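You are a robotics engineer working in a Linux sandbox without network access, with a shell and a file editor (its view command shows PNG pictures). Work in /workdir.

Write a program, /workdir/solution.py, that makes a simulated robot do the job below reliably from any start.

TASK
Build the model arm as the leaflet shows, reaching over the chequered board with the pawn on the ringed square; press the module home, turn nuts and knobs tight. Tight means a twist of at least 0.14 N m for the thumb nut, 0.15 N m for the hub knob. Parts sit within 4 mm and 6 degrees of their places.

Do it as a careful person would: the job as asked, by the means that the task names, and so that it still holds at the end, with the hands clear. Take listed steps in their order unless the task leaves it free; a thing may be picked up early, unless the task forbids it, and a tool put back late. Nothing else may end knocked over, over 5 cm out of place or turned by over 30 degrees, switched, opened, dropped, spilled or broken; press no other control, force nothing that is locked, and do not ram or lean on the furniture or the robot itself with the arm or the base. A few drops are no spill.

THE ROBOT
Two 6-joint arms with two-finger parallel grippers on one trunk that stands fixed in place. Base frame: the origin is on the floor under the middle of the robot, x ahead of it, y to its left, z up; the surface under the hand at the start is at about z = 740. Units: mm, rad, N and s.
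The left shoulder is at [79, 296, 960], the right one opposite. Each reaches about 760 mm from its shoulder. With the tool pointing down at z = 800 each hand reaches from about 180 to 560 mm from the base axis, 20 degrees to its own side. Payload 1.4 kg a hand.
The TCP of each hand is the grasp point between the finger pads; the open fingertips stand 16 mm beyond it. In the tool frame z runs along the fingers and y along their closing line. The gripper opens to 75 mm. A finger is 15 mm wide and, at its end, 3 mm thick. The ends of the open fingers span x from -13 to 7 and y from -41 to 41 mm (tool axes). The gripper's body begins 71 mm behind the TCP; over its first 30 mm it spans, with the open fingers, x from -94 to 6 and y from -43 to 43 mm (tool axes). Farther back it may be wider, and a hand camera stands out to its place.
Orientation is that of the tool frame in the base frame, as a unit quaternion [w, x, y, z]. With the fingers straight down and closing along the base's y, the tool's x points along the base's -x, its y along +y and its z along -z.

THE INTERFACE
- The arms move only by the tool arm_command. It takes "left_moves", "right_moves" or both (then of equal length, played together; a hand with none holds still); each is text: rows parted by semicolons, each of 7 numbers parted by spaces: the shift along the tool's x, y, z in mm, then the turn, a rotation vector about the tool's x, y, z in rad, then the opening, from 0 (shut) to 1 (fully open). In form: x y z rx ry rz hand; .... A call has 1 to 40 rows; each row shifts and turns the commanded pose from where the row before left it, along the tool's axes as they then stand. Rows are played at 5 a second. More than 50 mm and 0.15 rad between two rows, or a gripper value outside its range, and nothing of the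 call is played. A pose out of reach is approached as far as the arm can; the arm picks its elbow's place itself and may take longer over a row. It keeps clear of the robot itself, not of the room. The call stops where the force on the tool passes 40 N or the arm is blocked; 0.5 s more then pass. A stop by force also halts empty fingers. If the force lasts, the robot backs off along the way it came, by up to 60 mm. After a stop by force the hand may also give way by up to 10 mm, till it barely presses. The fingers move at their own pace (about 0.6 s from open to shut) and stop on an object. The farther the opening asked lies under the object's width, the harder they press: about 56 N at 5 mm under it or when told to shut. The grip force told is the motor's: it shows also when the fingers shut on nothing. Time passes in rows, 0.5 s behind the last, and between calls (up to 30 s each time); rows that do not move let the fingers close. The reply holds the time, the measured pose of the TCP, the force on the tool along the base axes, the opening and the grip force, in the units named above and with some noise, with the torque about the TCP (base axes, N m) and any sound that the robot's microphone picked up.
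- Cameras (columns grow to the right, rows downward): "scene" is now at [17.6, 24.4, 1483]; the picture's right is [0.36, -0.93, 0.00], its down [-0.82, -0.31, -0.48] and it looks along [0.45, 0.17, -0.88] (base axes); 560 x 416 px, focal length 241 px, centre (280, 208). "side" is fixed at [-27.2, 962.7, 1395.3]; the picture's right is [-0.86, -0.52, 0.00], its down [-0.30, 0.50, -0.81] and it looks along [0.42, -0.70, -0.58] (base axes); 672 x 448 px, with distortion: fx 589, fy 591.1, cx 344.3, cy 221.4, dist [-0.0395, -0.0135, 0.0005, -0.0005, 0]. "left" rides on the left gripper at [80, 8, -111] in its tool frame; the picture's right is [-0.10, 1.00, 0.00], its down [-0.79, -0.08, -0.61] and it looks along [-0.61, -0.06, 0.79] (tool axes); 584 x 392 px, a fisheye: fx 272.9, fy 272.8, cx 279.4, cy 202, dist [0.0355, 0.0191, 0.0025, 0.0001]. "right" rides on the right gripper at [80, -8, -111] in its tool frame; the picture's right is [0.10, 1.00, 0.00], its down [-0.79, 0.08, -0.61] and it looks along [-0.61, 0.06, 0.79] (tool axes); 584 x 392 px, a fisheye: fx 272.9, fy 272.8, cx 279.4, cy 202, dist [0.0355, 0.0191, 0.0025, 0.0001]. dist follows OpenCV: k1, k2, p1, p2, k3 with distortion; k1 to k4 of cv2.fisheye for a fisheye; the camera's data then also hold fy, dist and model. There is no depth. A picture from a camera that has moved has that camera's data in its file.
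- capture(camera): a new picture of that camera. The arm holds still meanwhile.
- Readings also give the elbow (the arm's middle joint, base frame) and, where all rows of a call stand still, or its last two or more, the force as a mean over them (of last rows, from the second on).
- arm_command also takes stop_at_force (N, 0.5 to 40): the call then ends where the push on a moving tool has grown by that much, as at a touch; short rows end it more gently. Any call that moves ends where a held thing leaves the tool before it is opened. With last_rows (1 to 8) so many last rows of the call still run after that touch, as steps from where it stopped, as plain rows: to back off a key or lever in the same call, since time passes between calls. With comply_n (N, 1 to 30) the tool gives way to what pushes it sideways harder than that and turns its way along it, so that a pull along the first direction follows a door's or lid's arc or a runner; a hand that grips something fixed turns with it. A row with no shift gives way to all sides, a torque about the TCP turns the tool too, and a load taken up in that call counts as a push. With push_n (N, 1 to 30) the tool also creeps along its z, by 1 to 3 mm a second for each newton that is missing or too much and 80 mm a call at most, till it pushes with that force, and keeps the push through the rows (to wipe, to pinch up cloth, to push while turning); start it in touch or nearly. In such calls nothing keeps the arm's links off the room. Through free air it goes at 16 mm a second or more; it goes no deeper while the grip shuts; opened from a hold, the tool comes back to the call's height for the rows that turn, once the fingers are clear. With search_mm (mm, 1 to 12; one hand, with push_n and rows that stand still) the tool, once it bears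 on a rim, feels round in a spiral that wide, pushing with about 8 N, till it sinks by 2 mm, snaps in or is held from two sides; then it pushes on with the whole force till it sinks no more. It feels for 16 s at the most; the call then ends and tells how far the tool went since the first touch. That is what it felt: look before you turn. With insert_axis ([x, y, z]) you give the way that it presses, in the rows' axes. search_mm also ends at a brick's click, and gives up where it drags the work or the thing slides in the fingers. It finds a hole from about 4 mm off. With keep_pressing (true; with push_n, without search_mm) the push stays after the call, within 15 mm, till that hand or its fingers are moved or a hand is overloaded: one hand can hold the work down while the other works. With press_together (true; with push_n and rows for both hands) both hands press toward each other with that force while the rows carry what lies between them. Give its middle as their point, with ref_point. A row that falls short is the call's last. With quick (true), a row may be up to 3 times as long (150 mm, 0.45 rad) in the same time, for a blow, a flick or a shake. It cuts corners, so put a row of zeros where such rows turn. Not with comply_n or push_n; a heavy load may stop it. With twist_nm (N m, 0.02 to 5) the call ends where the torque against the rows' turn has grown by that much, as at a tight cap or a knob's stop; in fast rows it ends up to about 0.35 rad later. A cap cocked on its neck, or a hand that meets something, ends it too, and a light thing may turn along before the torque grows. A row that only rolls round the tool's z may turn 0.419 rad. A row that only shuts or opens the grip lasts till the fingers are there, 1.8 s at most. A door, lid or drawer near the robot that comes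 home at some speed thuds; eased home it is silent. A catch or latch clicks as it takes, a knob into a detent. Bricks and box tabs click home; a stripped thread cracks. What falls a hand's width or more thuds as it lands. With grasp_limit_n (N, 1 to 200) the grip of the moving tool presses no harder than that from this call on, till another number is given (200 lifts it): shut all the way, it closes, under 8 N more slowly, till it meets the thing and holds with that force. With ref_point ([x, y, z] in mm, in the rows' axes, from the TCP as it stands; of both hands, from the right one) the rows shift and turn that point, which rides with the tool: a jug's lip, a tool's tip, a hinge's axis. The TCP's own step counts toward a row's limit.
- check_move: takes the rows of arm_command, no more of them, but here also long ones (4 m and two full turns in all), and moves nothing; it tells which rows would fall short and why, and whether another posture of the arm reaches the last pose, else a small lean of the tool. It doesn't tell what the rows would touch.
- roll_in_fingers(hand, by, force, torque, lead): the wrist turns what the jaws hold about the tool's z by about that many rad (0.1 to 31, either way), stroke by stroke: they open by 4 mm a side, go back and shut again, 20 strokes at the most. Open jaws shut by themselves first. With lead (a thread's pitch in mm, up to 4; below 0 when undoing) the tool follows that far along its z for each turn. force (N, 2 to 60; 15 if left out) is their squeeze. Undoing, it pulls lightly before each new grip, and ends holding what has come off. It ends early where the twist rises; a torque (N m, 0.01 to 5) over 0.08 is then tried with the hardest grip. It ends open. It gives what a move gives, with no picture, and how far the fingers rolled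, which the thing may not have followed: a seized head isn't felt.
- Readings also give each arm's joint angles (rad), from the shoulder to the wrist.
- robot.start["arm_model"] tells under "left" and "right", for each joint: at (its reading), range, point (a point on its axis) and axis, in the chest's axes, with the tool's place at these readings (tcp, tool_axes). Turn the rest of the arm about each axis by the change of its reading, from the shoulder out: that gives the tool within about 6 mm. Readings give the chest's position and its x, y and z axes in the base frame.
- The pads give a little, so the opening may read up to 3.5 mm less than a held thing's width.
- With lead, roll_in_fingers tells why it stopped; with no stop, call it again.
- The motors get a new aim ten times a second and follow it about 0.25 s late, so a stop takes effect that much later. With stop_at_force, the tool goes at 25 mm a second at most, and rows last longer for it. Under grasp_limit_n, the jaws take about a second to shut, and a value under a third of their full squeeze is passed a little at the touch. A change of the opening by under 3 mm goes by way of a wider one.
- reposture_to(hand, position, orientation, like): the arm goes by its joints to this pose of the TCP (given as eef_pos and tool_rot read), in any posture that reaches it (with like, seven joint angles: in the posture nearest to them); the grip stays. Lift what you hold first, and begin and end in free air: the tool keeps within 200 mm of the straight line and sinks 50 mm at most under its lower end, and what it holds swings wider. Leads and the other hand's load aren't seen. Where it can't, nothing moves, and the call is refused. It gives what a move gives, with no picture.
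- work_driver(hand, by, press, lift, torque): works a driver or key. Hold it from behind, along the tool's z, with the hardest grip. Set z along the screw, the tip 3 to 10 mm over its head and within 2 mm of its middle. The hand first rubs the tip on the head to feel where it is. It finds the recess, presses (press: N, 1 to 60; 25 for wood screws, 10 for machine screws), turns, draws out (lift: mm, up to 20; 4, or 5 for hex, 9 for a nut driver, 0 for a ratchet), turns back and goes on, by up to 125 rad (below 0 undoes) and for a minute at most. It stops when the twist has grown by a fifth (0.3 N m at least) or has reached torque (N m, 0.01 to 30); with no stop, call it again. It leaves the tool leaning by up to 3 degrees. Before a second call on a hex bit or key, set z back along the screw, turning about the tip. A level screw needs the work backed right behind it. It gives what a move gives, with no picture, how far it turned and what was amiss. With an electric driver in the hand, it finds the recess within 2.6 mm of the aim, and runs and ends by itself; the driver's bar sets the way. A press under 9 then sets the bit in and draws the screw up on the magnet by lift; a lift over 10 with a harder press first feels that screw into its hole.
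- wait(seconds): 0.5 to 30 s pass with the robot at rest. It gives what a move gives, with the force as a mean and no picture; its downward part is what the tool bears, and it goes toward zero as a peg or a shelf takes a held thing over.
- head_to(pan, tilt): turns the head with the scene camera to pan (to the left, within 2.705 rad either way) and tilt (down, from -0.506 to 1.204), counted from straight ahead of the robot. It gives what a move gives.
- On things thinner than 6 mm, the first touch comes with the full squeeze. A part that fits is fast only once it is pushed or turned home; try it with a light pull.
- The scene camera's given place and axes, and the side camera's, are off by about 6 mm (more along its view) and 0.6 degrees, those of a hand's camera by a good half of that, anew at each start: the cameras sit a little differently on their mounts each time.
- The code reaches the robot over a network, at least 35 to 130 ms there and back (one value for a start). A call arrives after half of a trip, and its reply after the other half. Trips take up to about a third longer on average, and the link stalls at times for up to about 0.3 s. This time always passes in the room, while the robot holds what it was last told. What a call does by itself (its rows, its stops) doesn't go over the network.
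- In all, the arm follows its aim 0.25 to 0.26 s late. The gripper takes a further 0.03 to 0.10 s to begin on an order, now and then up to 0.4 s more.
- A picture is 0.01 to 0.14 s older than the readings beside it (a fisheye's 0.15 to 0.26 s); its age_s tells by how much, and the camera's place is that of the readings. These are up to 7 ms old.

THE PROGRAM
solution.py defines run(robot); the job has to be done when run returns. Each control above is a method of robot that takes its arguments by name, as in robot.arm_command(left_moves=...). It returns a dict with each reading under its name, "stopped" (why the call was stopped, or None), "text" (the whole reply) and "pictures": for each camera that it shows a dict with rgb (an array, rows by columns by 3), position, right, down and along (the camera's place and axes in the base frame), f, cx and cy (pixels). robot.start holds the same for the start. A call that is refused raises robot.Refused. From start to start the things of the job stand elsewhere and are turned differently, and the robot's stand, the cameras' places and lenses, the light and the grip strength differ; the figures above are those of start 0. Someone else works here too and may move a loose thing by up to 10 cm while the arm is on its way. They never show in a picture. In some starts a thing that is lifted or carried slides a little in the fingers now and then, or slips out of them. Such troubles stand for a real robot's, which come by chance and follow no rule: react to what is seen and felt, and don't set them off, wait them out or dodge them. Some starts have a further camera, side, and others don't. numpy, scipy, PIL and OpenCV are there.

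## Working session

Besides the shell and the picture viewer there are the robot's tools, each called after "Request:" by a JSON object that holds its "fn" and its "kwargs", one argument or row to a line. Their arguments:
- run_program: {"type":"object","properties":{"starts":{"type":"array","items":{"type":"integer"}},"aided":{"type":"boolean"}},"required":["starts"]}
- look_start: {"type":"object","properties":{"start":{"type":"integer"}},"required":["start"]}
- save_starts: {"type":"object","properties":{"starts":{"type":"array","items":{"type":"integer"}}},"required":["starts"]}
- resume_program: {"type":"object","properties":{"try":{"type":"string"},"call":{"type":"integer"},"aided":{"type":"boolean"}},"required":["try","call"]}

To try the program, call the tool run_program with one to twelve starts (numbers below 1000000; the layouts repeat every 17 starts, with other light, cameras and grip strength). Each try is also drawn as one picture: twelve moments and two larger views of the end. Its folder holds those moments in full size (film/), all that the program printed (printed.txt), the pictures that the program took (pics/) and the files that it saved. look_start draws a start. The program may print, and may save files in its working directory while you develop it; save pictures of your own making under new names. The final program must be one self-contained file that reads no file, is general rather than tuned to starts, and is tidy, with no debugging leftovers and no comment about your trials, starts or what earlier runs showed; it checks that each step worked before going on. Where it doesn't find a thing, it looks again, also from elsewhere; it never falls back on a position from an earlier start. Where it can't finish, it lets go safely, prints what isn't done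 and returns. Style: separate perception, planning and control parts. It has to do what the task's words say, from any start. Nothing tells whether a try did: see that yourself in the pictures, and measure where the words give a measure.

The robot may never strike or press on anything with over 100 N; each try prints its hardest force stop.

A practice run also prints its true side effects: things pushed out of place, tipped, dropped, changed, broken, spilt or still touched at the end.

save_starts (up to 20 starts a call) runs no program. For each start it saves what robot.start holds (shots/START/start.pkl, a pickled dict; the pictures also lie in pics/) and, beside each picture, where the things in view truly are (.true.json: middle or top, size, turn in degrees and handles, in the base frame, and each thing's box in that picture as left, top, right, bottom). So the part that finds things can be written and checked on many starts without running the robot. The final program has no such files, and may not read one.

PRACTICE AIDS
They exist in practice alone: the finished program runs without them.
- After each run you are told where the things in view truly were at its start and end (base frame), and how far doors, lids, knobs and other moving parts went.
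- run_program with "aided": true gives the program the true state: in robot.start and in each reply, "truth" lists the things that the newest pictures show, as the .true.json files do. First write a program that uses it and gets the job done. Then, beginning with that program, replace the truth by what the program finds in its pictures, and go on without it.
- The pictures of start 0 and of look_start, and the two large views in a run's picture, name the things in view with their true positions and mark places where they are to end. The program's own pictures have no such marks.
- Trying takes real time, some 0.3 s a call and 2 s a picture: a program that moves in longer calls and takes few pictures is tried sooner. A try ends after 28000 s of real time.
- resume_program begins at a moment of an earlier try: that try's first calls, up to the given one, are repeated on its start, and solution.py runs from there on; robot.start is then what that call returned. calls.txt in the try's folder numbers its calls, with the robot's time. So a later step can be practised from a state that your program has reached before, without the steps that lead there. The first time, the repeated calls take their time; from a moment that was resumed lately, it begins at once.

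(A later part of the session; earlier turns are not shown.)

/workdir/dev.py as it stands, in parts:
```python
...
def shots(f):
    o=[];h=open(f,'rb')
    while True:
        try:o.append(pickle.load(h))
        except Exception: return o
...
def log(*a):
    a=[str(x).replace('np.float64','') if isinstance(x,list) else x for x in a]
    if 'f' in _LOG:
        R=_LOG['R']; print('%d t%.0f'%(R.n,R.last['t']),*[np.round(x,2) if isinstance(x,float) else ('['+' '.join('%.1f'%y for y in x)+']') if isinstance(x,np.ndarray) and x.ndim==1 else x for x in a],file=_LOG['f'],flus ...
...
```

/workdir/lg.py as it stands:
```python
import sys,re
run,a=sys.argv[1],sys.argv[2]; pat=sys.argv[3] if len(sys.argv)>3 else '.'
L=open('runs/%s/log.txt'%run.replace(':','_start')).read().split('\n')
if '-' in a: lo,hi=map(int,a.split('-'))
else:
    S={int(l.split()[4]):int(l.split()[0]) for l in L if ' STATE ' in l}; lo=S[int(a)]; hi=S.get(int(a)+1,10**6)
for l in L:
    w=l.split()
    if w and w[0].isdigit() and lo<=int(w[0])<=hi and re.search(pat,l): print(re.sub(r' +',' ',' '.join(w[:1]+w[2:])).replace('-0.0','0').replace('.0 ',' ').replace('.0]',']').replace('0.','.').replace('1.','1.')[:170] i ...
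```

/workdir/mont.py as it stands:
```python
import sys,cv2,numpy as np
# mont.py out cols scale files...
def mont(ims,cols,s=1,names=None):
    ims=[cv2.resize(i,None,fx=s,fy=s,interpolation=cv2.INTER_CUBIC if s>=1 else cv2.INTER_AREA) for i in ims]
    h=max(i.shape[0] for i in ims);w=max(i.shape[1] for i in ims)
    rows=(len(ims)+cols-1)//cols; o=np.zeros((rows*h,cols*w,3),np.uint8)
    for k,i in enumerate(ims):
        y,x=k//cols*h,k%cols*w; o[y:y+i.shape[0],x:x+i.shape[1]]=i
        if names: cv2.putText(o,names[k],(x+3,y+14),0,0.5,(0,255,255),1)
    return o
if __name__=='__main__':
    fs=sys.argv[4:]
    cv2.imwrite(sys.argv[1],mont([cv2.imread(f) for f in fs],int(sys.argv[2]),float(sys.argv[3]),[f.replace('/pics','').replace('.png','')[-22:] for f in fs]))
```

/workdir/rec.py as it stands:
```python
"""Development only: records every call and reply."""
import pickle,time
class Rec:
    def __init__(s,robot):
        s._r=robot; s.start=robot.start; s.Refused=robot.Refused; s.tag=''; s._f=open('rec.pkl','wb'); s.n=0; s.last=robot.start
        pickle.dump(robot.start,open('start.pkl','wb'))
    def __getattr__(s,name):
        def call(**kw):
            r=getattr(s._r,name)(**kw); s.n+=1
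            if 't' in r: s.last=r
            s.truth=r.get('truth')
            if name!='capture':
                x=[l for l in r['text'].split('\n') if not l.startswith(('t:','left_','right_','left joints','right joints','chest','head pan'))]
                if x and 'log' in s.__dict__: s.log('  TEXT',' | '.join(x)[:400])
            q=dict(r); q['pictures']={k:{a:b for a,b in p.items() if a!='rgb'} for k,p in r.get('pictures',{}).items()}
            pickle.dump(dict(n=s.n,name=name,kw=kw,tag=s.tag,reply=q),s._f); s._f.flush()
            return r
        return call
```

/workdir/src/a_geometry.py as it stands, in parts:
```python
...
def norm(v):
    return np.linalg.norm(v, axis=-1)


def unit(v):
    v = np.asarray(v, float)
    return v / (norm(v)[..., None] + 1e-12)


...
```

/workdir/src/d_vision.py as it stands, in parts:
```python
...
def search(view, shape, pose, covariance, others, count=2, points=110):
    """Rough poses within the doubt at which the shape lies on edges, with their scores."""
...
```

View /workdir/v/show.png

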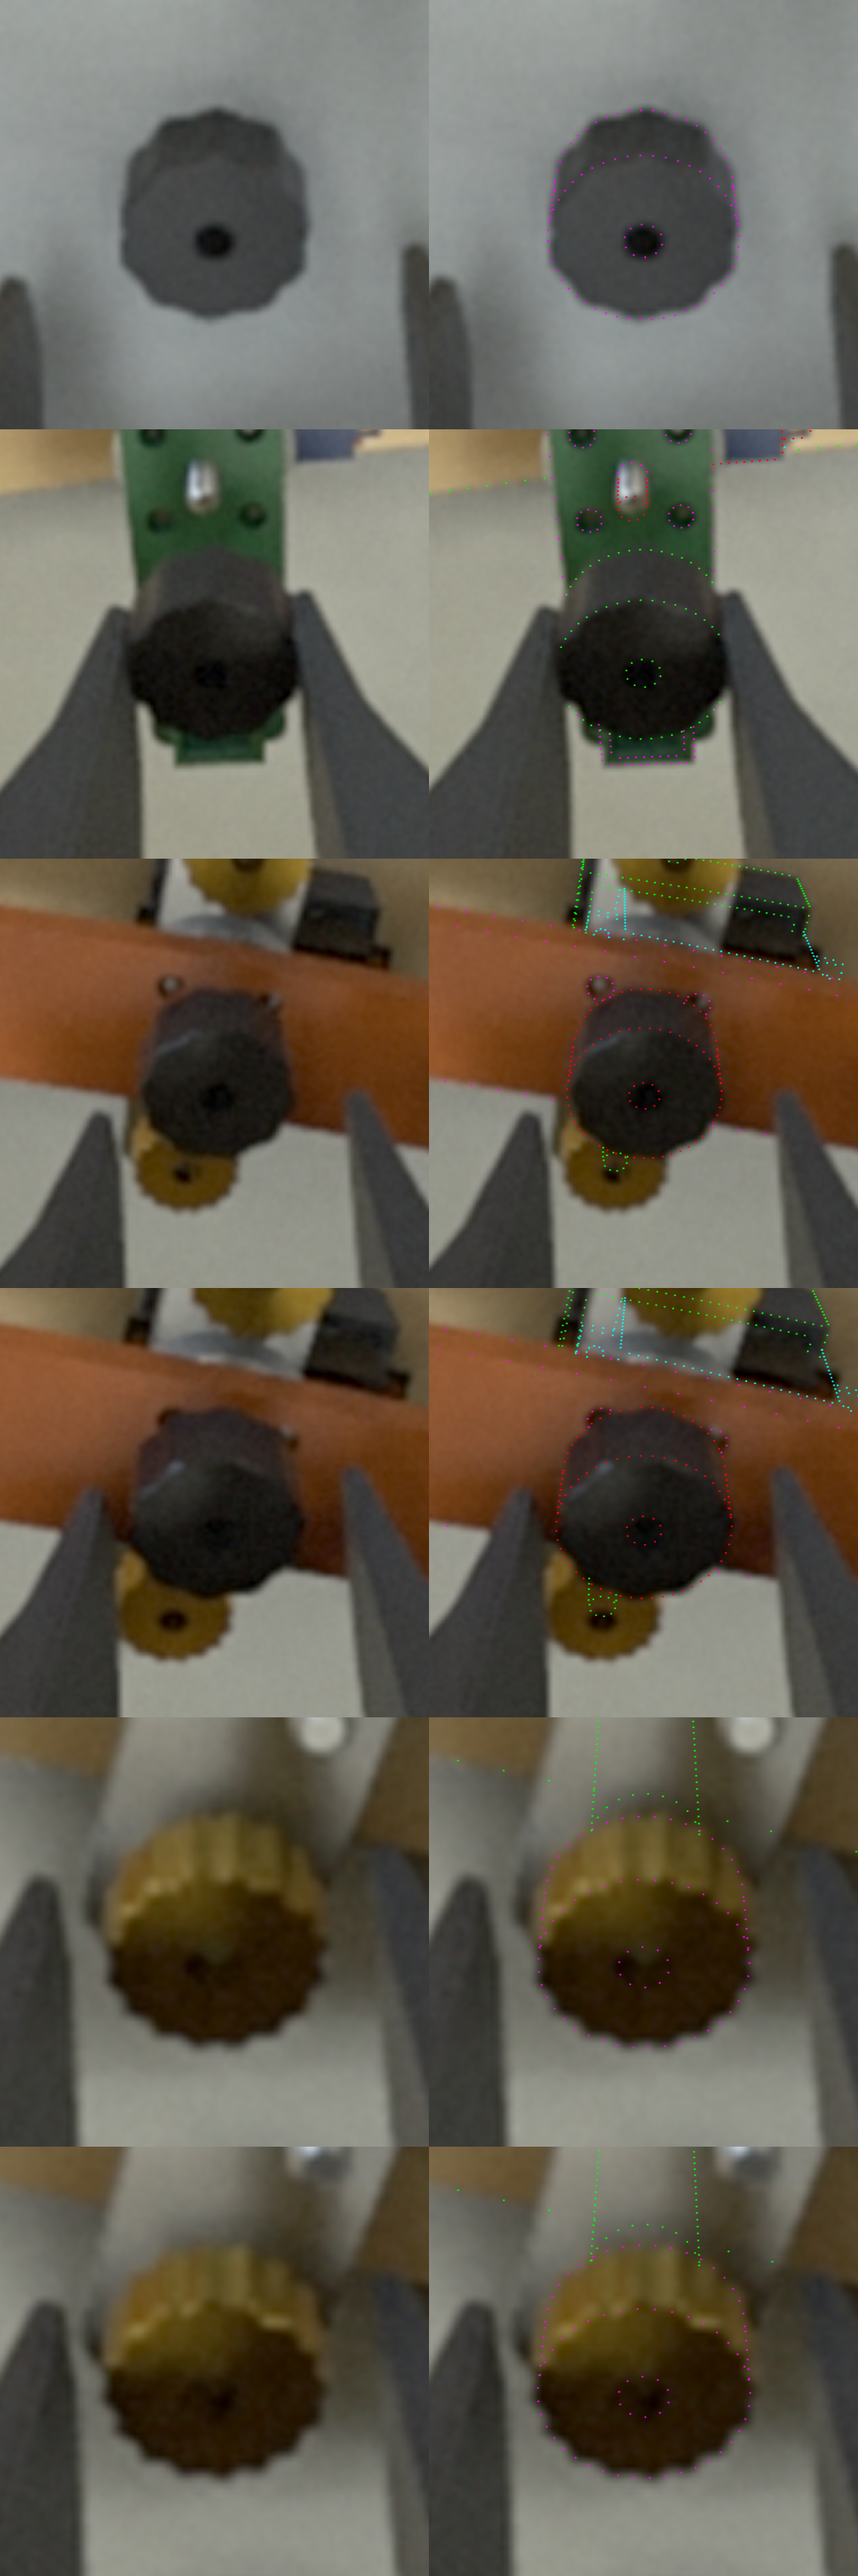

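```bash
cd /workdir; python lg.py 014:9 165-192 '^(?!.*see base)'; python lg.py 014:9 192-600 'truth board' | awk '{k=$4$5$7} k!=l{printf "%s:%s ",$1,k} {l=k}'; echo; python lg.py 014:4 190-600 'truth board' | awk '{k=$4$5$7} k!=l{printf "%s:%s ",$1,k} {l=k}'
```

```text
165 shut 19.2 21 [-2.6 .6 -.4 -.2 1.1 0]
168 see first thumb nut .59/.62 n52 s3 [-0 -1.4 -1 -1 -.1 -.3] [-0 -2.4 -.1 -3 .2 0]
169 line [1.4 -1.6 9.8 -.7 -.3 -.1]
170 line [-2.7 -1.2 1.7 .1 .6 0]
171 line [1.8 -1.1 4.9 -0 -.4 .2]
172 line [-.6 .1 .1 .1 0 .2]
173 feel r0 [-.6 -.5 6 -0 .1 -0] 4.7
174 feel r1.5 [1.4 .2 6.3 .1 .1 -.2] 1.5
175 feel r2.5 [1.8 0 6.7 .1 0 -.2] -.3
176 feel r3.5 [5 -1 4.6 .1 -.4 -0] -2.4
177 feel r0 [-1.6 1.4 -4.2 .2 .7 .1] 2.4
181 see first thumb nut .43/.48 n83 s7 [1.9 -1.2 12.9 -.1 0 -0] [-5.2 -.5 -2.4 4.1 -13.3 0]
181 misfit False [0 -0 0 0]
181 stroke left 100 15.97
182 TEXT stops so far: 1, the hardest at 40 N | stopped in row 2 (left hand): the force on the tool passed its limit at 40 N (the readings are from after the stop); the c
182 SETBACK first thumb nut stopped in row 2 (left hand): the force on the tool passed its limit at 40 N (the readings are from after the stop); the commanded pose is now
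183 TEXT stops so far: 1, the hardest at 40 N
183 stroke left 100 15.97
184 TEXT stops so far: 1, the hardest at 40 N
185 see first thumb nut .71/.73 n49 s6 [0 .6 -12.9 -.5 -1.2 -0]
185 misfit [.2 -6.8 .9 0]
186 TEXT stops so far: 1, the hardest at 40 N
187 TEXT stops so far: 1, the hardest at 40 N
187 descend [2.2 .3 15.9 .2 -.6 -.2] 5.5
188 TEXT stops so far: 1, the hardest at 40 N
188 descend [-1.2 1.2 14.8 .2 -.3 .2] 4.7
189 TEXT stops so far: 1, the hardest at 40 N
189 descend [2 -1 14.2 -.4 -.7 .1] 2.4
190 TEXT stops so far: 1, the hardest at 40 N
190 descend [.9 -.5 12.8 -.1 -.4 -.2] 3.5
190 SETBACK first thumb nut the fingers have landed on something
191 TEXT stops so far: 1, the hardest at 40 N
191 stroke left 100 15.97
192 TEXT stops so far: 1, the hardest at 40 N
199:[492,36,-88 203:[492,37,-88 211:[492,37,-87 216:[491,37,-87 224:[491,38,-87 245:[490,38,-87 254:[490,39,-86 267:[490,39,-87 275:[490,39,-86 305:[488,40,-85 317:[491,39,-86 321:[490,40,-86 338:[492,39,-87 342:[492,40,-87 351:[491,40,-86 372:[491,41,-86 380:[490,41,-86 406:[491,41,-86 423:[490,41,-86 431:[490,41,-85 444:[489,41,-85 453:[483,42,-90 457:[482,43,-90 461:[466,54,-100 494:[465,54,-100 519:[464,55,-99 532:[463,55,-99 536:[462,56,-98 540:[461,57,-98 545:[460,57,-97 549:[458,58,-97 553:[457,59,-96 557:[456,60,-96 562:[455,60,-95 566:[571,42,-5 
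200:[477,163,-91 349:[477,164,-91 408:[505,166,-64 412:[504,166,-64 417:[503,166,-64 421:[502,166,-63 
```

```bash
cd /workdir; sed -i "s/x=\[l for l in r\['text'\].split('\\\\n') if not l.startswith(('t:',/x=[l for l in r['text'].split('\\\\n') if not l.startswith(('stops so far','t:',/" rec.py; grep -c "stops so far" rec.py; python lg.py 014:4 7 'stroke';  python lg.py 014:4 394-412 '^(?!.*see base)'; python lg.py 014:9 7 'stroke'; python lg.py 014:9 556-567 '^(?!.*(see base|stops so far: 2, the hardest at 40 N$))'
```

```text
1
341 stroke left 200 23.9
395 turned 11 12 21.1 20 8.7 [.3 1.7 -1.4 .1 .2 .7] [-1.9, .5, -.3] .03
395 truth board [477, 164, 777] -91 0
397 back [-.8 1.7 .1 0 0 .1] [.8 -7.9 -8.2 .1 .5 .5]
398 see second thumb nut .70/.70 n83 s2 [-.1 .2 -1.7 -.4 .3 -0]
398 misfit [1 2.2 1.3 0]
400 turned 12 12 21.2 20 12 [.5 .5 -1.5 .1 0 .3] [-5.6, -.2, .5] .08
400 truth board [477, 164, 777] -91 0
402 back [-1.3 3 0 0 .2 .2] [1.1 -7.9 -8.2 .1 .5 .5]
404 TEXT stopped in row 14 (left hand): the held thing left the tool; the commanded pose is now the measured one
404 turned 13 12 21.2 0 30.7 [9.7 -2.2 4.8 -2.7 -2.3 117] [-2.1, .6, .2] -.01
404 truth board [477, 164, 777] -91 0
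406 back [13.2 3.1 -2.7 2.3 -2.6 .8] [1.6 -8 -8.2 .1 .4 .4]
408 turned 14 12 0 0 45.2 [-17.1 -19.6 -6.6 -3 4.8 .2] [-.7, -2, 1.4] .07
408 truth board [505, 166, 777] -64 0
410 back [13.6 .1 -1.2 .8 -2.6 .4] [-2.2 -8 -7 -.8 1.4 0]
412 turned 15 12 .5 .7 .5 [-14.2 -19.7 -5.3 -3.5 4 0] [-2.8, -1.4, 2.4] .05
412 truth board [504, 166, 777] -64 0
486 stroke left 190 23.97
557 turned 15 12 0 0 30.4 [-1 -1 -.8 0 -0 .2] [.9, .1, .2] -.01
557 truth board [456, 60, 777] -96 0
559 back [.2 -.2 -.7 -.2 -.3 -.3] [-2.3 -1.9 -.7 0 .5 -.1]
560 see second thumb nut .43/.47 n55 s10 [.8 6.8 -12 -2.7 .9 -.1] [.6 5.6 -11.4 -4.5 .9 -.1]
560 misfit [0 5.3 0 0]
562 turned 16 12 0 0 30.8 [.3 -2.4 -.9 .1 0 .1] [6.3, -1.6, 0] .03
562 truth board [455, 60, 777] -95 0
564 back [-5.8 -18.1 -5 -1.6 1.6 -7.1] [-2.4 -1.8 -.4 .1 .6 0]
566 TEXT stops so far: 2, the hardest at 40 N | stopped in row 7 (left hand): the held thing left the tool; the commanded pose is now the measured one
566 turned 17 12 2.4 0 .1 [-7.7 -12.8 -3.8 1.7 3.4 159] [-3.2, 2, -.5] -.03
566 truth board [571, 42, 777] -5 0
```

```bash
cd /workdir; python lg.py 014:7 945-986 '^(?!.*(see base|see upper|see elbow servo|truth))' | tail -42; echo; python lg.py 014:2 893-916 '^(?!.*(see base|see upper|see elbow servo|truth|descend))'
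```

```text
945 see forearm .63/.63 n265 s12 [-.4 -.4 .1 0 -.1 4.7]
945 UPSET elbow servo
945 see elbow knob .59/.59 n100 s1 [-.4 .1 -.6 -.1 -.1 0]
945 misfit [1.1 2.6 1.7 0]
947 turned 20 12 24 24 8.3 [-.1 .1 .1 .4 -0 .6] [-2.8, 1.7, -.8] .04
949 back [-.7 -.3 -.3 .2 .1 -.3] [-4.4 -2.1 -1.4 .9 -0 -.1]
951 turned 21 12 23.7 23.7 15.8 [-.2 -.1 -.9 .3 -.3 .6] [-1.9, .4, -.3] .03
953 back [-.6 -.4 -.3 .1 0 .1] [-4.1 -2 -1.3 .8 -.1 .1]
955 turned 22 12 24 24 13.5 [-.3 .3 -1.6 .4 -.1 .6] [-2.6, 1.3, .8] .04
957 back [.9 .7 .6 -.4 -.1 -.2] [-3.9 -1.9 -1.2 .7 -.1 -0]
959 turned 23 12 23.7 23.7 14.8 [.1 0 -.3 .2 -.3 .7] [-10.3, 4.1, -.6] .1
961 back [.7 1 .2 -.1 -.1 .2] [-4.2 -2.2 -1.4 .9 -0 .1]
962 see forearm .62/.62 n263 s9 [-.6 .2 -.4 .5 -.1 4.5]
962 UPSET elbow servo
962 see elbow knob .64/.64 n100 s2 [-1.1 .3 -.3 -0 -.2 -0]
962 misfit [1.2 1.9 1.7 0]
964 turned 24 12 23.7 23.7 9.9 [-.9 .7 1.2 .7 -0 1.4] [-2.2, 1.4, .2] .15
966 back [-.3 -.9 .5 .1 .1 .1] [-4.5 -2.6 -1.5 .9 .1 0]
968 turned 25 12 24.3 23.7 9.7 [-1.4 1.1 -3.5 1 0 1.5] [-2.5, .9, -.3] .16
970 back [-1 .1 .1 .3 -0 0] [-4.4 -2.2 -1.7 .9 -0 -0]
972 turned 26 12 24.3 23.7 9.4 [-.2 -.2 -.3 .5 -.1 1.1] [1.4, -.4, 2.4] .2
974 back [.7 1.1 .2 -0 .1 .2] [-4 -2.2 -1.8 .8 0 -0]
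975 see forearm .67/.68 n264 s11 [-.7 -.2 -.3 .3 -0 4.5]
975 UPSET elbow servo
975 see elbow knob .61/.61 n100 s1 [-.8 .2 .4 -.1 -.2 0]
975 misfit [1.3 1.8 1.7 0]
977 turned 27 16 23.7 13.5 .9 [1.9 -11.6 4 -2.2 -1.6 -.6] [-8.7, 2.7, -2.6] .1
978 TEXT left hand out of reach, approached as far as the arm can: row 1 (row 1: the arm can't take that pose from this posture; short by 0 mm and .052 rad)
978 SETBACK elbow knob a pose was out of reach
979 stroke left 100 23.61
981 see forearm .63/.62 n199 s11 [-.8 -.1 -.6 .6 -.1 2.9]
981 UPSET elbow servo
981 see elbow knob .59/.60 n101 s1 [-.9 0 .5 .1 -.4 0]
981 misfit [1.4 2.7 1.9 0]
983 descend [1.4 8 10.8 0 -.1 .3] 2.1
984 descend [1.2 6.6 9.1 -.4 -.9 0] 3.1
985 descend [1.8 6.1 9.1 -.7 -1.2 0] 6.2
986 descend [2.2 6 8.4 -.6 -1.1 -.2] 5.6
986 SETBACK elbow knob the fingers have landed on something

893 feel r0 [.4 -.3 14.8 -0 -.2 -.2] .2
894 feel r0 [.7 .6 5.8 .1 -.1 -0] -.6
895 feel r0 [.3 -.3 -.4 -0 -.1 -.1] 1.6
899 UPSET upper arm
899 see elbow horn .47/.47 n27 s0 [.2 .3 -.2 -.1 -0 -0]
899 see forearm .72/.72 n288 s5 [.7 -1.1 -2.5 .3 .9 .3]
899 misfit True [1.2 1 1.3 .1]
899 STATE 899 16
899 == elbow knob [('right', (.8), (0, 0, 'y', 25, 4, 0, 0, .0), -24)]
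901 see elbow knob .70/.70 n94 s2 [.8 .9 -1.9 .2 -.3 0]
905 shut 24.2 25 [-.2 -0 -.9 -.2 -.1 -.3]
908 see forearm .70/.74 n293 s3 [.6 -.6 0 .2 .1 .1] [.9 -.5 -.8 .1 -.3 0]
908 see elbow knob .68/.69 n71 s1 [.5 -.3 -.8 -.5 -.3 -0]
909 line [.1 -.4 8 -.1 -.2 .3]
910 line [-.3 -.7 3.7 -.3 0 0]
911 feel r0 [.3 -.9 .8 -.5 .3 -0] -.5
915 see forearm .82/.82 n182 s6 [-.4 -2.2 -1.9 1 -.2 0]
915 UPSET elbow servo
915 see elbow knob .75/.76 n92 s7 [-1.6 1.3 -6 -.4 -.5 -.1]
915 misfit True [1.6 -5.3 1.3 0]
915 SETBACK elbow knob it does not sit right
916 == elbow knob [('right', (1.0), (0, 0, 'y', 25, 4, 0, 0, .0), -24)]
```

```bash
cd /workdir; python lg.py 014:3 12 '^(?!.*(see base|see upper|descend|line))' | cut -c1-150| head -24; echo; python lg.py 014:3 19 '^(?!.*(see base|descend))' | cut -c1-150 | head -60
```

```text
767 see first counterweight .70/.72 n113 s9 [1.1 1.4 3.9 1.6 -.5 -0]
767 misfit True [.5 .4 1.2 0]
767 truth first counterweight err [.8 -.7 .5 -0] in board [-148.9 50.8 93] yaw -116 tilt 0 board [427, 175] -92
767 STATE 767 12
767 == second counterweight [('right', (.6), (0, 0, 'y', 30, 4, 0, 0, .0), 24), ('left', (.0), (0, 0, 'y', 30, 4, 0, 0, .0), 0)]
770 see second counterweight .86/.86 n120 s3 [-.3 -.2 1.8 .2 .4 0]
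774 shut 29.9 30 [1 .7 -1 .1 -.2 -.1]
778 set down [1.2 .8 -.4 .2 -.2 -.1]
781 == second counterweight [('left', (.0), (0, 0, 'y', 30, 4, 0, 0, .0), 0)]
784 see second counterweight .81/.81 n118 s3 [-1.9 -2.4 1.5 .1 .1 -.1]
789 shut 29.9 30 [2.8 -.8 -.5 .2 -.1 .1]
791 TEXT left hand out of reach, approached as far as the arm can: row 6 (row 6: joint 4 at its end (1 is at the shoulder); short by 8 mm and 0 rad)
791 SETBACK second counterweight a pose was out of reach
794 set down [-1.3 -.7 .3 0 .1 -.1]
797 == second counterweight [('left', (.0), (0, 0, 'y', 30, 4, 0, 0, .0), 0)]
799 see second counterweight .74/.74 n118 s4 [-1.4 -.1 2.5 .1 .1 0]
803 shut 29.9 30 [0 -.6 .4 .1 -.1 .2]
805 TEXT stopped in row 7 (left hand): the held thing left the tool; the commanded pose is now the measured one
805 SETBACK second counterweight stopped in row 7 (left hand): the held thing left the tool; the commanded pose is now the measured one
813 found second counterweight [302.5 294.3 740]
813 == second counterweight [('left', (.0), (0, 0, 'y', 30, 4, 0, 0, .0), 0)]
815 see second counterweight .73/.74 n119 s2 [-.5 .3 1.5 .2 .3 -0]
819 shut 29.6 30 [.5 .2 -1.2 .1 -.1 .1]
822 see second counterweight .67/.69 n82 s2 [.3 .8 1 .9 -.8 -.1]

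1079 see forearm .63/.59 n161 s1 [1.7 .5 -.4 0 -0 .2]
1079 see finger servo .64/.64 n140 s2 [.6 .1 .5 .5 .8 -1]
1079 misfit True [.6 .2 .7 1]
1079 truth finger servo err [-.3 -1 1.1 -1] in board [42.1 84.5 160] yaw -95 tilt 0 board [427, 175] -92
1079 STATE 1079 19
1079 == push rod [('left', (1.0), (25, 0, 'y', 12, 1.2, (.5), 0, .0), 8)]
1081 see push rod .73/.73 n109 s1 [2.5 .5 .3 0 -.1 .2]
1087 shut 10.9 12 [-.3 .6 -2 0 0 -.1]
1090 see forearm .73/.75 n136 s3 [.2 -.2 .4 -.1 .5 -.4]
1090 see finger servo .60/.65 n67 s1 [.6 .1 -.7 .3 .1 -.4] [.4 .2 -.8 1.5 .5 -2.5]
1090 see model gripper .75/.78 n30 s2 [-.2 0 1 -.1 .6 .6]
1090 see push rod .75/.76 n78 s1 [-.3 .1 .4 -.3 .9 -.1]
1090 truth push rod err [-.5 .1 1.6 -.4] in board [57.5 16 194] yaw -94 tilt 0 board [427, 175] -92
1091 line [.4 -1.3 3 .3 .5 -.2]
1092 line [-.4 -.9 2.4 .4 .4 -.1]
1093 line [.1 -.8 2.4 -.2 -0 -0]
1094 line [-.5 -.3 1.1 0 -.1 -0]
1095 feel r0 [-.3 -.3 4.6 -.1 -.1 -.1] 1.1
1096 feel r0 [-.7 .2 1.7 -.2 -.3 -0] 2.1
1097 feel r1.5 [.2 1 1.9 -0 0 -.3] 1.9
1098 feel r2.5 [.1 .7 1.9 -.1 .1 .1] 1.5
1102 see forearm .64/.67 n163 s1 [-1 0 -1 .2 -.4 -.1] [-.8 -.2 -2.3 -1.1 1.3 -.1]
1102 see finger servo .76/.75 n71 s2 [-.1 .1 .3 -1.1 .4 0]
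1102 see model gripper .69/.70 n16 s1 [.2 -.2 -1.3 0 -.4 -.3]
1102 see push rod .76/.85 n108 s7 [.3 .8 1.7 -.4 -.5 -.1] [-2.5 1.3 5.6 -1.4 .6 -.1]
1102 UPSET push rod
1102 misfit True [2.6 5.4 1.5 .2]
1102 truth push rod err [-1.7 .3 3.7 -.2] in board [36.4 17.3 172] yaw -95 tilt 2 board [427, 175] -92
1102 SETBACK push rod it does not sit right
1103 == push rod [('left', (.1), (0, 0, 'y', 12, 1.2, (.0), 0, .0), 8)]
1105 see push rod .79/.79 n132 s2 [.3 .3 .5 -.7 .8 -.1]
1110 shut 10.7 12 [.2 1 -2.3 -.1 0 .1]
1113 see forearm .69/.75 n88 s1 [-.1 -.2 .1 .2 -0 .1] [-1.4 .3 1.5 2.8 .6 -.2]
1113 UPSET forearm
1113 see finger servo .00/.00 n0 s0 [0 0 0 0 0 0]
1113 see model gripper .68/.80 n106 s13 [-.8 .4 1.8 -1.1 2.1 -.3] [1 -2.4 -1.3 -2.5 1.3 -2]
1113 UPSET model gripper
1113 see push rod .81/.83 n82 s2 [.3 .4 -.8 -.4 -.3 -0]
1113 truth push rod err [-1.2 -.3 3.5 -.8] in board [36 29.3 191] yaw -94 tilt 2 board [427, 175] -92
1114 line [2.1 -.9 3.8 .2 .2 .5]
1115 line [-.5 .2 2.9 .2 .3 .2]
1116 feel r0 [-.9 .4 13.7 -.1 -.4 .1] 4
1117 feel r1.5 [.4 1.1 14.1 .1 -.5 -.5] 0
1118 feel r2.5 [.7 -.2 13.7 .1 -.2 -.1] 1.5
1119 feel r3.5 [1.1 -.7 13.6 .1 -.2 .9] -1.2
1120 feel r4.5 [-1.3 -1.3 13.4 .2 -.1 -.3] -2.6
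1121 feel r5.5 [-2.8 -2.5 13 .1 -.6 -1.6] -1
1122 feel r6.5 [-3.5 -2.3 10.2 -.4 -.5 -.6] .7
1123 feel r0 [-2 -1 8.5 -.2 -.3 -.4] -.4
1124 feel r1.5 [.1 -.7 7.7 -0 -.1 -.6] .4
1125 feel r2.5 [-.8 -.8 4.5 .1 .3 -.3] -.2
1126 feel r0 [-1.9 -.2 4.5 -.2 -.6 -.4] 3.6
1127 feel r1.5 [-1.3 -.3 4.1 0 0 -.5] 2.2
1128 feel r2.5 [-1.2 -.9 4.1 .1 .2 -.3] .3
1129 feel r3.5 [-1.1 -1.4 4.5 0 .1 .3] 1.7
1130 feel r4.5 [-2.2 -2.5 3.7 .2 0 -.5] .7
1131 feel r5.5 [-3 -2.4 3.1 -.1 -.3 -1.9] -1.3
1132 feel r6.5 [-4.4 -1.8 3.4 -.3 -.9 -.7] 1.3
1133 feel r7.5 [-4 .1 4.7 -.7 -1.2 1.4] 3.2
1134 feel r8.5 [-2.1 1.3 4.8 -1.1 -.7 .8] 3.1
```

```bash
cd /workdir; cat > errs.py <<'E'
from dev import *
E=[(d,)+e for r in sys.argv[1:] for d in glob.glob('runs/%s_start*'%r) for e in shots(d+'/errs.pkl')]
for st in STEPS:
    o=''
    for held in (True,False):
        seen={}
        for d,n,th,h,e,ray,t,tb in E:
            if th==st.name and h==held and norm(e[:3])<9: seen.setdefault(d,[]).append((e,ray))
        if not seen: continue
        X=[]
        for v in seen.values():
            e=np.mean([x[0] for x in v[:3]],0); r=v[0][1]; a=unit(r*(1,1,0)); X.append([e[:3]@a,e[:3]@np.cross(UP,a),e[2],e[3]])
        X=np.array(X); f=lambda v:' '.join('%4.1f'%x for x in v)
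        o+=' | %s n%2d m %s s %s'%('H' if held else 'P',len(X),f(X.mean(0)),f(X.std(0)))
    print('%-14s'%st.name[:14],o)
E
python errs.py 014; cat > fin.py <<'E'
import sys,re,glob
from dev import *
for i,st in enumerate(STEPS):
    o=[]
    for r in sys.argv[1:]:
      for d in sorted(glob.glob('runs/%s_start*'%r),key=lambda s:int(s.split('start')[1])):
        T=open(d+'/log.txt').read(); m=re.search(r'STATE \d+ %d\n(.*?)(STATE|\Z)'%i,T,re.S)
        if not m: continue
        t=m.group(1).split(' misfit ')[0]; F=re.findall(r'feel r([\d.]+) \[(\S+) (\S+) (\S+)',t)
        if F: o.append('%s:%d/%.0f/%.1f'%(d.split('start')[1],len(F),np.hypot(float(F[-1][1]),float(F[-1][2])),float(F[-1][3])))
    print('%-10s'%st.name[-10:],' '.join(o))
E
python fin.py 014
```

```text
pawn            | H n12 m -0.2 -0.1 -0.5  0.0 s  0.8  0.5  1.1  0.0 | P n12 m  0.1  0.0  0.5  0.0 s  0.6  0.3  0.2  0.0
battery         | H n12 m  0.1  0.1  0.5  0.1 s  0.4  0.4  0.3  0.2 | P n12 m  0.1 -0.0  0.6 -0.1 s  0.4  0.4  0.1  0.2
driver board    | H n12 m  0.0  0.2 -0.5  0.1 s  0.5  0.3  0.4  0.3 | P n12 m  0.0  0.2 -0.7  0.1 s  0.4  0.4  0.1  0.2
module         
shoulder servo  | H n12 m  0.4  0.0  0.5 -0.0 s  0.4  0.5  0.7  0.3 | P n12 m -0.3  0.0  0.3  0.0 s  1.0  0.4  0.4  0.7
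clamp bar       | H n12 m -0.3  0.8  0.6 -0.1 s  0.9  0.7  0.7  0.2 | P n 7 m -0.1  0.3  0.2 -0.1 s  0.4  0.4  0.1  0.3
first thumb nu 
second thumb n 
shoulder horn   | H n 7 m -1.0  0.0  0.7  0.3 s  0.9  0.5  0.2  0.8 | P n 7 m -0.1  0.1  0.2 -1.4 s  0.6  0.3  0.3  2.5
upper arm       | H n 9 m -1.1 -0.5  1.7 12.0 s  2.2  1.8  1.1 25.4 | P n 7 m  0.4 -0.1  0.9 -0.0 s  0.3  0.5  0.5  0.3
shoulder knob  
first counterw  | H n 7 m -0.5 -0.3  1.5  0.0 s  0.6  0.8  1.3  0.0 | P n 7 m  0.1 -0.3  0.5  0.0 s  0.3  0.8  0.7  0.0
second counter  | H n 7 m -0.5 -0.0  1.6  0.0 s  0.5  0.9  0.7  0.0 | P n 7 m -0.1 -0.2  0.7  0.0 s  0.7  1.2  1.2  0.0
elbow servo     | H n 7 m  0.2 -0.1  0.9  0.0 s  0.9  0.5  0.4  0.3 | P n 7 m -0.0  0.1  0.9  0.5 s  0.4  0.4  0.6  0.4
elbow horn      | H n 7 m -1.5 -0.2  1.2 -0.1 s  0.9  0.7  0.3  0.6 | P n 7 m -0.5  0.1  0.7 -1.2 s  0.5  0.2  0.4  0.6
forearm         | H n 7 m -1.4 -0.3  1.2 -0.1 s  0.5  0.5  0.3  0.4 | P n 7 m -1.2 -0.2  0.6 -0.1 s  0.4  0.4  0.3  0.2
elbow knob     
model gripper   | H n 5 m  0.4  0.1  0.8 -0.1 s  0.8  0.8  0.5  0.5 | P n 4 m -1.7  0.5  1.5  1.0 s  2.4  0.9  1.0  0.9
finger servo    | H n 3 m  1.2 -0.8 -0.2 -0.7 s  1.3  0.3  1.1  1.0 | P n 2 m -0.5  0.3  1.5 -0.4 s  0.5  1.3  0.4  0.7
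push rod        | H n 1 m -0.4 -0.2  1.8 -0.3 s  0.0  0.0  0.0  0.0 | P n 1 m -1.7 -0.2  3.7 -0.2 s  0.0  0.0  0.0  0.0
pawn       0:1/1/-2.7 1:1/2/-0.3 2:1/1/-0.5 3:1/2/-0.0 4:1/1/-0.1 6:1/2/0.1 7:1/1/1.2 8:1/0/0.1 9:1/1/-1.3 10:1/1/-2.0 11:1/0/-0.1 12:1/1/0.2
battery    0:2/0/-0.0 1:4/1/1.1 2:2/0/0.9 3:1/1/1.1 4:5/0/0.9 6:1/0/0.6 7:4/0/2.2 8:10/1/0.6 9:4/0/0.5 10:7/1/1.1 11:23/0/1.7 12:2/1/1.1
iver board 0:2/1/0.1 1:1/1/1.2 2:1/1/0.7 3:2/0/-0.5 4:2/0/0.5 6:2/0/-0.5 7:1/0/0.2 8:2/1/0.3 9:3/1/0.0 10:2/0/-0.3 11:1/1/0.0 12:2/1/0.0
module     0:5/1/1.6 1:15/1/2.2 2:4/2/2.5 3:4/1/2.9 4:5/0/2.7 6:5/1/2.7 7:3/1/2.8 8:4/1/2.8 9:6/2/2.7 10:12/1/1.4 11:3/0/2.8 12:3/1/2.1
lder servo 0:3/1/1.2 1:3/1/0.1 2:3/0/0.6 3:3/1/0.3 4:3/1/0.1 6:3/0/0.6 7:3/1/0.5 8:7/0/1.8 9:3/0/-0.3 10:3/1/1.1 11:3/0/0.7 12:3/1/0.3
clamp bar  0:31/19/-0.0 1:4/1/0.9 2:17/19/2.5 3:8/3/1.3 4:5/2/1.0 6:24/1/0.8 7:6/1/1.8 8:204/19/1.0 9:7/3/0.3 10:12/19/1.6 11:127/2/1.1 12:18/20/2.4
 thumb nut 1:1/1/0.9 2:2/0/1.1 3:3/1/0.9 4:1/0/1.0 6:4/1/-0.9 7:2/0/0.7 8:38/1/0.6 9:5/2/-4.2 10:2/2/0.1 11:2/0/0.7
 thumb nut 1:2/1/-0.1 2:3/1/1.2 3:2/0/0.1 4:40/0/0.4 6:4/0/0.9 7:2/0/-0.1 8:2/0/0.7 9:1/5/-1.5 10:3/0/-0.7
ulder horn 1:4/0/0.8 2:3/1/1.1 3:14/2/0.8 4:5/2/0.0 6:42/0/0.6 7:6/0/1.0 8:6/0/1.7 9:3/1/1.1 10:4/0/1.1
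upper arm  1:5/1/1.0 2:3/1/1.1 3:4/1/1.1 4:112/9/7.5 6:3/0/0.7 7:5/1/1.0 8:5/0/2.7 9:14/0/-4.0 10:5/1/1.2
ulder knob 1:5/2/0.3 2:10/1/1.1 3:12/3/1.9 6:16/0/1.2 7:9/1/0.7 8:13/1/1.1 10:8/0/1.0
nterweight 1:7/1/1.8 2:5/1/0.8 3:15/1/1.0 6:5/1/0.7 7:10/1/1.3 8:42/0/1.2 10:4/1/1.0
nterweight 1:5/1/2.1 2:4/2/0.9 3:4/1/1.1 6:5/0/1.8 7:6/1/1.5 8:5/0/2.1 10:3/0/1.1
lbow servo 1:3/0/0.4 2:5/2/0.4 3:4/1/0.9 6:14/1/0.1 7:7/1/-0.6 8:3/2/-1.4 10:3/2/-3.3
elbow horn 1:5/1/0.2 2:18/5/0.7 3:16/1/1.6 6:5/1/0.9 7:6/1/1.4 8:12/2/0.4 10:7/6/2.1
forearm    1:4/2/1.1 2:3/0/-0.4 3:3/1/0.8 6:5/1/0.7 7:3/1/0.0 8:4/1/1.1 10:3/1/-0.4
elbow knob 2:1/1/0.8 3:5/3/1.0 6:3/1/1.1 7:2/2/1.2 8:7/1/0.9 10:1/1/-0.0
el gripper 2:62/3/-0.2 3:7/1/-0.3 6:10/1/0.2 8:39/23/32.7 10:8/1/0.4
nger servo 3:2/1/0.5 6:1/1/-2.2 10:3/3/1.1
push rod   3:4/1/1.9
```

```bash
cd /workdir; cat > fl.py <<'E'
"""compact feel log"""
import sys,re,subprocess
for a in sys.argv[1:]:
    run,step=a.rsplit(':',1); o=[]
    for l in subprocess.run(['python','lg.py',run,step,'feel|line|truth [^b]|SETBACK|misfit [TF]|==|shut|press'],capture_output=True,text=True).stdout.split('\n')[2:]:
        m=re.match(r'(\d+) (feel r\S+|line) \[(\S+) (\S+) (\S+) (\S+) (\S+) (\S+)\] ?(\S*)',l)
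        if m: o.append('%s(%.0f,%.0f,%s%s)%s'%(m[2].replace('feel r','').replace('line','L'),float(m[3]),float(m[4]),m[5],' y%.0f'%float(m[8]) if abs(float(m[8]))>2 else '','f%.0f'%float(m[9]) if m[9] and abs(float(m[9]))>2.5 else ''))
        elif l: o.append('\n'+re.sub(r' in board.*?yaw',' yaw',l).split(' board [')[0][:110]+' ')
    print(a,' '.join(o).replace('-0,','0,'))
E
python fl.py 014:6:8 014:4:7 014:11:1 014:1:3 014:6:10
```

```text
014:6:8 
401 shut 32.4 34 [-.9 0 -2.1 -.2 .1 0]  
404 truth shoulder horn err [-.8 -.6 .8 .9] yaw 2 tilt 1  L(1,0,8) L(0,0,3) 0(1,0,28.1) 1.5(1,2,28) 2.5(5,-2,29.9) 3.5(4,-3,31 y4) 4.5(4,-3,33.3) 5.5(-2,-1,32.8 y-8) 6.5(-7,-1,29.9) 0(2,-1,29.2) 1.5(3,1,31.4 y-2) 2.5(5,-2,33.5) 3.5(5,-3,35.1 y4) 4.5(4,-2,38) 5.5(-2,-1,38.5 y-8) 6.5(-7,-1,35.1) 0(1,-1,33.6) 1.5(4,0,34.6) 2.5(4,-1,36.6) 3.5(6,-4,38.3 y4) 4.5(2,-2,38.8) 5.5(1,-1,41 y-8) 6.5(-6,0,37.3) 0(0,-1,36) 1.5(1,2,34.8) 2.5(4,-2,35.4) 3.5(4,-4,37.3 y4) 4.5(4,-2,40.2) 5.5(-1,-2,42.8 y-8) 6.5(-6,-1,39.7) 0(1,-1,38.1) 1.5(3,0,39.7) 2.5(5,-1,40.9) 3.5(5,-2,42.4 y4) 4.5(4,-2,45.1) 5.5(0,-1,46.9 y-8) 6.5(-6,-1,44.5) 0(2,0,42.9) 
446 truth shoulder horn err [-.5 .3 1.1 1.5] yaw -1 tilt 1  L(-2,0,2.5) L(-1,0,3) 0(0,0,26.7) 0(2,0,19.4) 0(2,0,14.8) 1.5(1,2,12.9) 2.5(0,0,7.6) 0(0,0,.6) 
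458 misfit True [.3 .3 .3 0]  
458 truth shoulder horn err [0 .2 .5 1.7] yaw -2 tilt 0  
458 == upper arm [('left', (.2), (20, 0, 'y', 31, 1.2, (.0), 0, .0), 8)] 
014:4:7 
283 shut 20.3 21 [-1.7 .1 -4.5 .1 .2 .1]  L(-2,-1,3.2) L(0,0,3.8) 0(1,0,6.5) 1.5(3,0,7.5) 2.5(5,-1,9.6) 3.5(5,-1,10.9) 4.5(3,-3,12.5) 5.5(-2,-3,10.8) 6.5(-5,1,7.2) 0(2,0,6.8) 1.5(4,0,8.4) 2.5(6,0,9.6) 3.5(6,-1,9.7) 4.5(4,-3,11.1) 5.5(0,-2,10.5) 6.5(-4,0,7.1) 0(2,1,6.7) 1.5(5,0,8.1) 2.5(6,0,9.9) 3.5(6,-2,11.1) 4.5(5,-3,12.2) 5.5(0,-3,11.4) 6.5(-5,1,7.2) 0(2,0,6.6) 1.5(5,0,7.8) 2.5(6,-1,8.2) 3.5(7,-1,9.2) 4.5(5,-3,10.3) 5.5(0,-3,9.3) 6.5(-3,1,7.2) 0(3,1,6.6) 1.5(4,0,7.5) 2.5(6,0,9.1) 3.5(7,-2,11.3) 4.5(6,-3,12.9) 5.5(-1,-3,11.1) 6.5(-4,-1,7.3) 0(3,0,6.8) L(-2,1,3.6) L(1,0,5) L(0,-1,2.9) L(1,-1,4.1) L(-1,0,1.4) 0(1,0,6.5) 1.5(2,0,6.7) 2.5(1,0,6.4) 3.5(0,0,.4) 
341 misfit True [.5 2 .8 0]  
425 misfit False [1 2.2 1.3 0]  
425 == shoulder horn [('left', (.1), (0, 0, 'any', 34, 1.2, 0, 0, .0), 8)] 
014:11:1 
52 == battery [('left', (.0), (0, 0, 'x', 32, 9.5, 0, 0, .0), 0)]  
58 shut 31.2 32 [.1 .6 -.4 0 -.1 .1]  L(-2,0,2.8) L(-1,0,1.6) L(-1,0,1.6) L(-1,0,1.9) 0(3,-1,6.8) 1.5(4,0,7.4) 2.5(6,-1,7.8) 3.5(5,-2,7.5) 4.5(5,-1,8) 5.5(1,-2,8.2 y-4) 6.5(-2,0,7.2) 7.5(-4,3,8.3 y5) 8.5(-2,6,8 y2) L(-3,-2,4.8) L(0,0,4) 0(2,-1,7.3) 1.5(2,1,6.6) 2.5(3,-1,6.9) 3.5(2,-1,7.1 y2) 4.5(2,-3,7.4) 5.5(-1,-1,6.8 y-4) 6.5(-2,-3,6.2) 7.5(-1,0,7 y5) 8.5(-2,5,8.6 y3) L(-1,0,4.9) L(-1,0,4.4) L(0,0,1.9) 0(1,-1,6) 1.5(0,0,3.5) 0(0,0,1.9) 1.5(0,0,1.8) 2.5(0,0,1.7) 
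105 misfit True [.3 .4 .4 .1]  
105 == driver 
014:1:3 
102 == module [('right', (.8), (0, 0, 'x', 22, 7, .1, 0, .0), 16)]  
109 shut 22 22 [-.2 .1 -.6 .1 -0 -.2]  L(-2,-2,5) L(0,0,4.2) L(1,0,1.9) L(0,0,1.1) 0(1,0,5.2) 1.5(-1,1,4.7 y-2) 2.5(1,0,5 y2) 3.5(1,0,4.6 y6) 4.5(0,-1,4.8) 5.5(0,0,5.1 y-10) 6.5(-1,0,4.8) 7.5(0,0,4.8 y9) 8.5(-1,2,5.1 y4)f3 L(1,0,9.3) L(1,0,7.3) L(1,1,5.7) L(0,1,3.2) 0(0,1,5.8) 1.5(-1,1,4.1) 2.5(0,0,3.9 y2) 3.5(0,1,3.7 y6) 4.5(0,0,3.1) 5.5(0,-1,2.2 y-8)f3 
140 press 7 [-.3 -1.1 1.3 1.4 -.3 -7.8] [-.4, .1, 6.9]  
141 press 14 [-.5 -1.9 -1.7 .5 -.1 -7.2] [-1, -.7, 14.6]  
145 misfit True [.4 .2 1.5 2.4]  
145 == shoulder servo [('left', (.1), (0, 0, 'y', 20, 23.5, 0, 0, .0), 0)] 
014:6:10 
478 == shoulder knob [('left', (.0), (0, 0, 'y', 25, 4, 0, 0, .0), 0)]  
485 shut 23.8 25 [.8 .3 -.2 0 -.3 .1]  L(-2,3,3.1) L(0,1,4.7) L(0,1,2.2) L(0,0,1.4) 0(0,1,7.5)f3 1.5(0,0,7.1) 2.5(2,0,7.7) 3.5(1,-3,7.7) 4.5(2,-3,7.9) 5.5(-2,-3,8.3) 6.5(-4,0,7.4) 7.5(-4,3,7.6) 8.5(-3,5,7.7) L(-2,-1,5.2) L(-2,0,3) L(-1,0,3.3) 0(2,-1,7.7) 1.5(2,-1,7.5) 2.5(2,0,7.6) 3.5(1,-1,6.5) 4.5(-1,-2,1.3)f-3 0(1,-1,1.5)f3 1.5(0,0,1.2) 
519 misfit True [.5 1.4 1.1 0]  
527 truth shoulder servo err [.3 .7 .5 -.1] yaw 0 tilt 0  
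531 truth shoulder servo err [.3 .7 .5 -.1] yaw 0 tilt 0  
535 truth shoulder servo err [.3 .7 .5 -.1] yaw 0 tilt 0  
539 truth shoulder servo err [.3 .7 .5 -.1] yaw 0 tilt 0  
544 truth shoulder servo err [0 .8 .3 -0] yaw 0 tilt 0  
548 truth shoulder servo err [0 .8 .3 -0] yaw 0 tilt 0  
552 truth shoulder servo err [0 .8 .3 -0] yaw 0 tilt 0  
556 truth shoulder servo err [0 .8 .3 1] yaw -1 tilt 0  
561 truth shoulder servo err [-.4 .9 .3 1] yaw -1 tilt 0  
565 truth shoulder servo err [-.4 .9 .3 1] yaw -1 tilt 0  
569 truth shoulder servo err [-.4 .9 .3 1] yaw -1 tilt 0  
573 truth shoulder servo err [-.4 .9 .3 1] yaw -1 tilt 0  
578 truth shoulder servo err [-.5 .9 .2 .9] yaw -1 tilt 0  
582 truth shoulder servo err [-.5 .9 .2 .9] yaw -1 tilt 0  
586 truth shoulder servo err [-.5 .9 .2 .9] yaw -1 tilt 0  
590 truth shoulder servo err [-.5 .9 .2 .9] yaw -1 tilt 0  
595 truth shoulder servo err [-.5 1 .2 .9] yaw -1 tilt 0  
599 truth shoulder servo err [-.5 1 .2 .9] yaw -1 tilt 0  
603 truth shoulder servo err [-.5 1 .2 .9] yaw -1 tilt 0  
607 truth shoulder servo err [-.5 1 .2 .9] yaw -1 tilt 0  
612 truth shoulder servo err [-.5 .9 .2 .8] yaw -1 tilt 0  
616 truth shoulder servo err [-.5 .9 .2 .8] yaw -1 tilt 0  
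620 truth shoulder servo err [-.5 .9 .2 .8] yaw -1 tilt 0  
624 truth shoulder servo err [-.5 .9 .2 .8] yaw -1 tilt 0  
629 truth shoulder servo err [-.7 .8 -0 .8] yaw -1 tilt 0  
633 truth shoulder servo err [-.7 .8 -0 .8] yaw -1 tilt 0  
637 truth shoulder servo err [-.7 .8 -0 .8] yaw -1 tilt 0  
641 truth shoulder servo err [-.7 .8 -0 .8] yaw -1 tilt 0  
646 truth shoulder servo err [-.5 .4 -.3 .4] yaw -1 tilt 0  
651 truth shoulder servo err [-.6 .4 -.5 .4] yaw -1 tilt 0  
656 truth shoulder servo err [-.5 .3 -.6 .4] yaw -1 tilt 0  
661 truth shoulder servo err [-.6 .3 -.7 .4] yaw -1 tilt 0  
666 truth shoulder servo err [-.3 .2 -.7 .3] yaw -1 tilt 0  
671 truth shoulder servo err [-.3 .2 -.7 .3] yaw -1 tilt 0  
676 truth shoulder servo err [-.3 .2 -.7 .3] yaw -1 tilt 0  
681 truth shoulder servo err [-.3 .2 -.7 .4] yaw -1 tilt 0  
686 truth shoulder servo err [-.3 .3 -.7 .3] yaw -1 tilt 0  
691 truth shoulder servo err [-0 .1 -.7 .1] yaw -1 tilt 0  
696 truth shoulder servo err [-.1 .2 -.7 .3] yaw -1 tilt 0  
701 truth shoulder servo err [-.2 .2 -.7 .2] yaw -1 tilt 0  
706 truth shoulder servo err [-.4 .2 -.8 .3] yaw -1 tilt 0  
711 truth shoulder servo err [-.2 .1 -.8 .1] yaw -1 tilt 0  
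716 truth shoulder servo err [-.3 .2 -.8 .2] yaw -1 tilt 0  
721 truth shoulder servo err [-.2 .4 -.7 .1] yaw -1 tilt 0  
726 truth shoulder servo err [-.2 .2 -.7 0] yaw -1 tilt 0  
730 misfit True [1.5 1.5 5.8 0]  
730 == first counterweight [('left', (.0), (0, 0, 'y', 30, 4, 0, 0, .0), 0)] 
```

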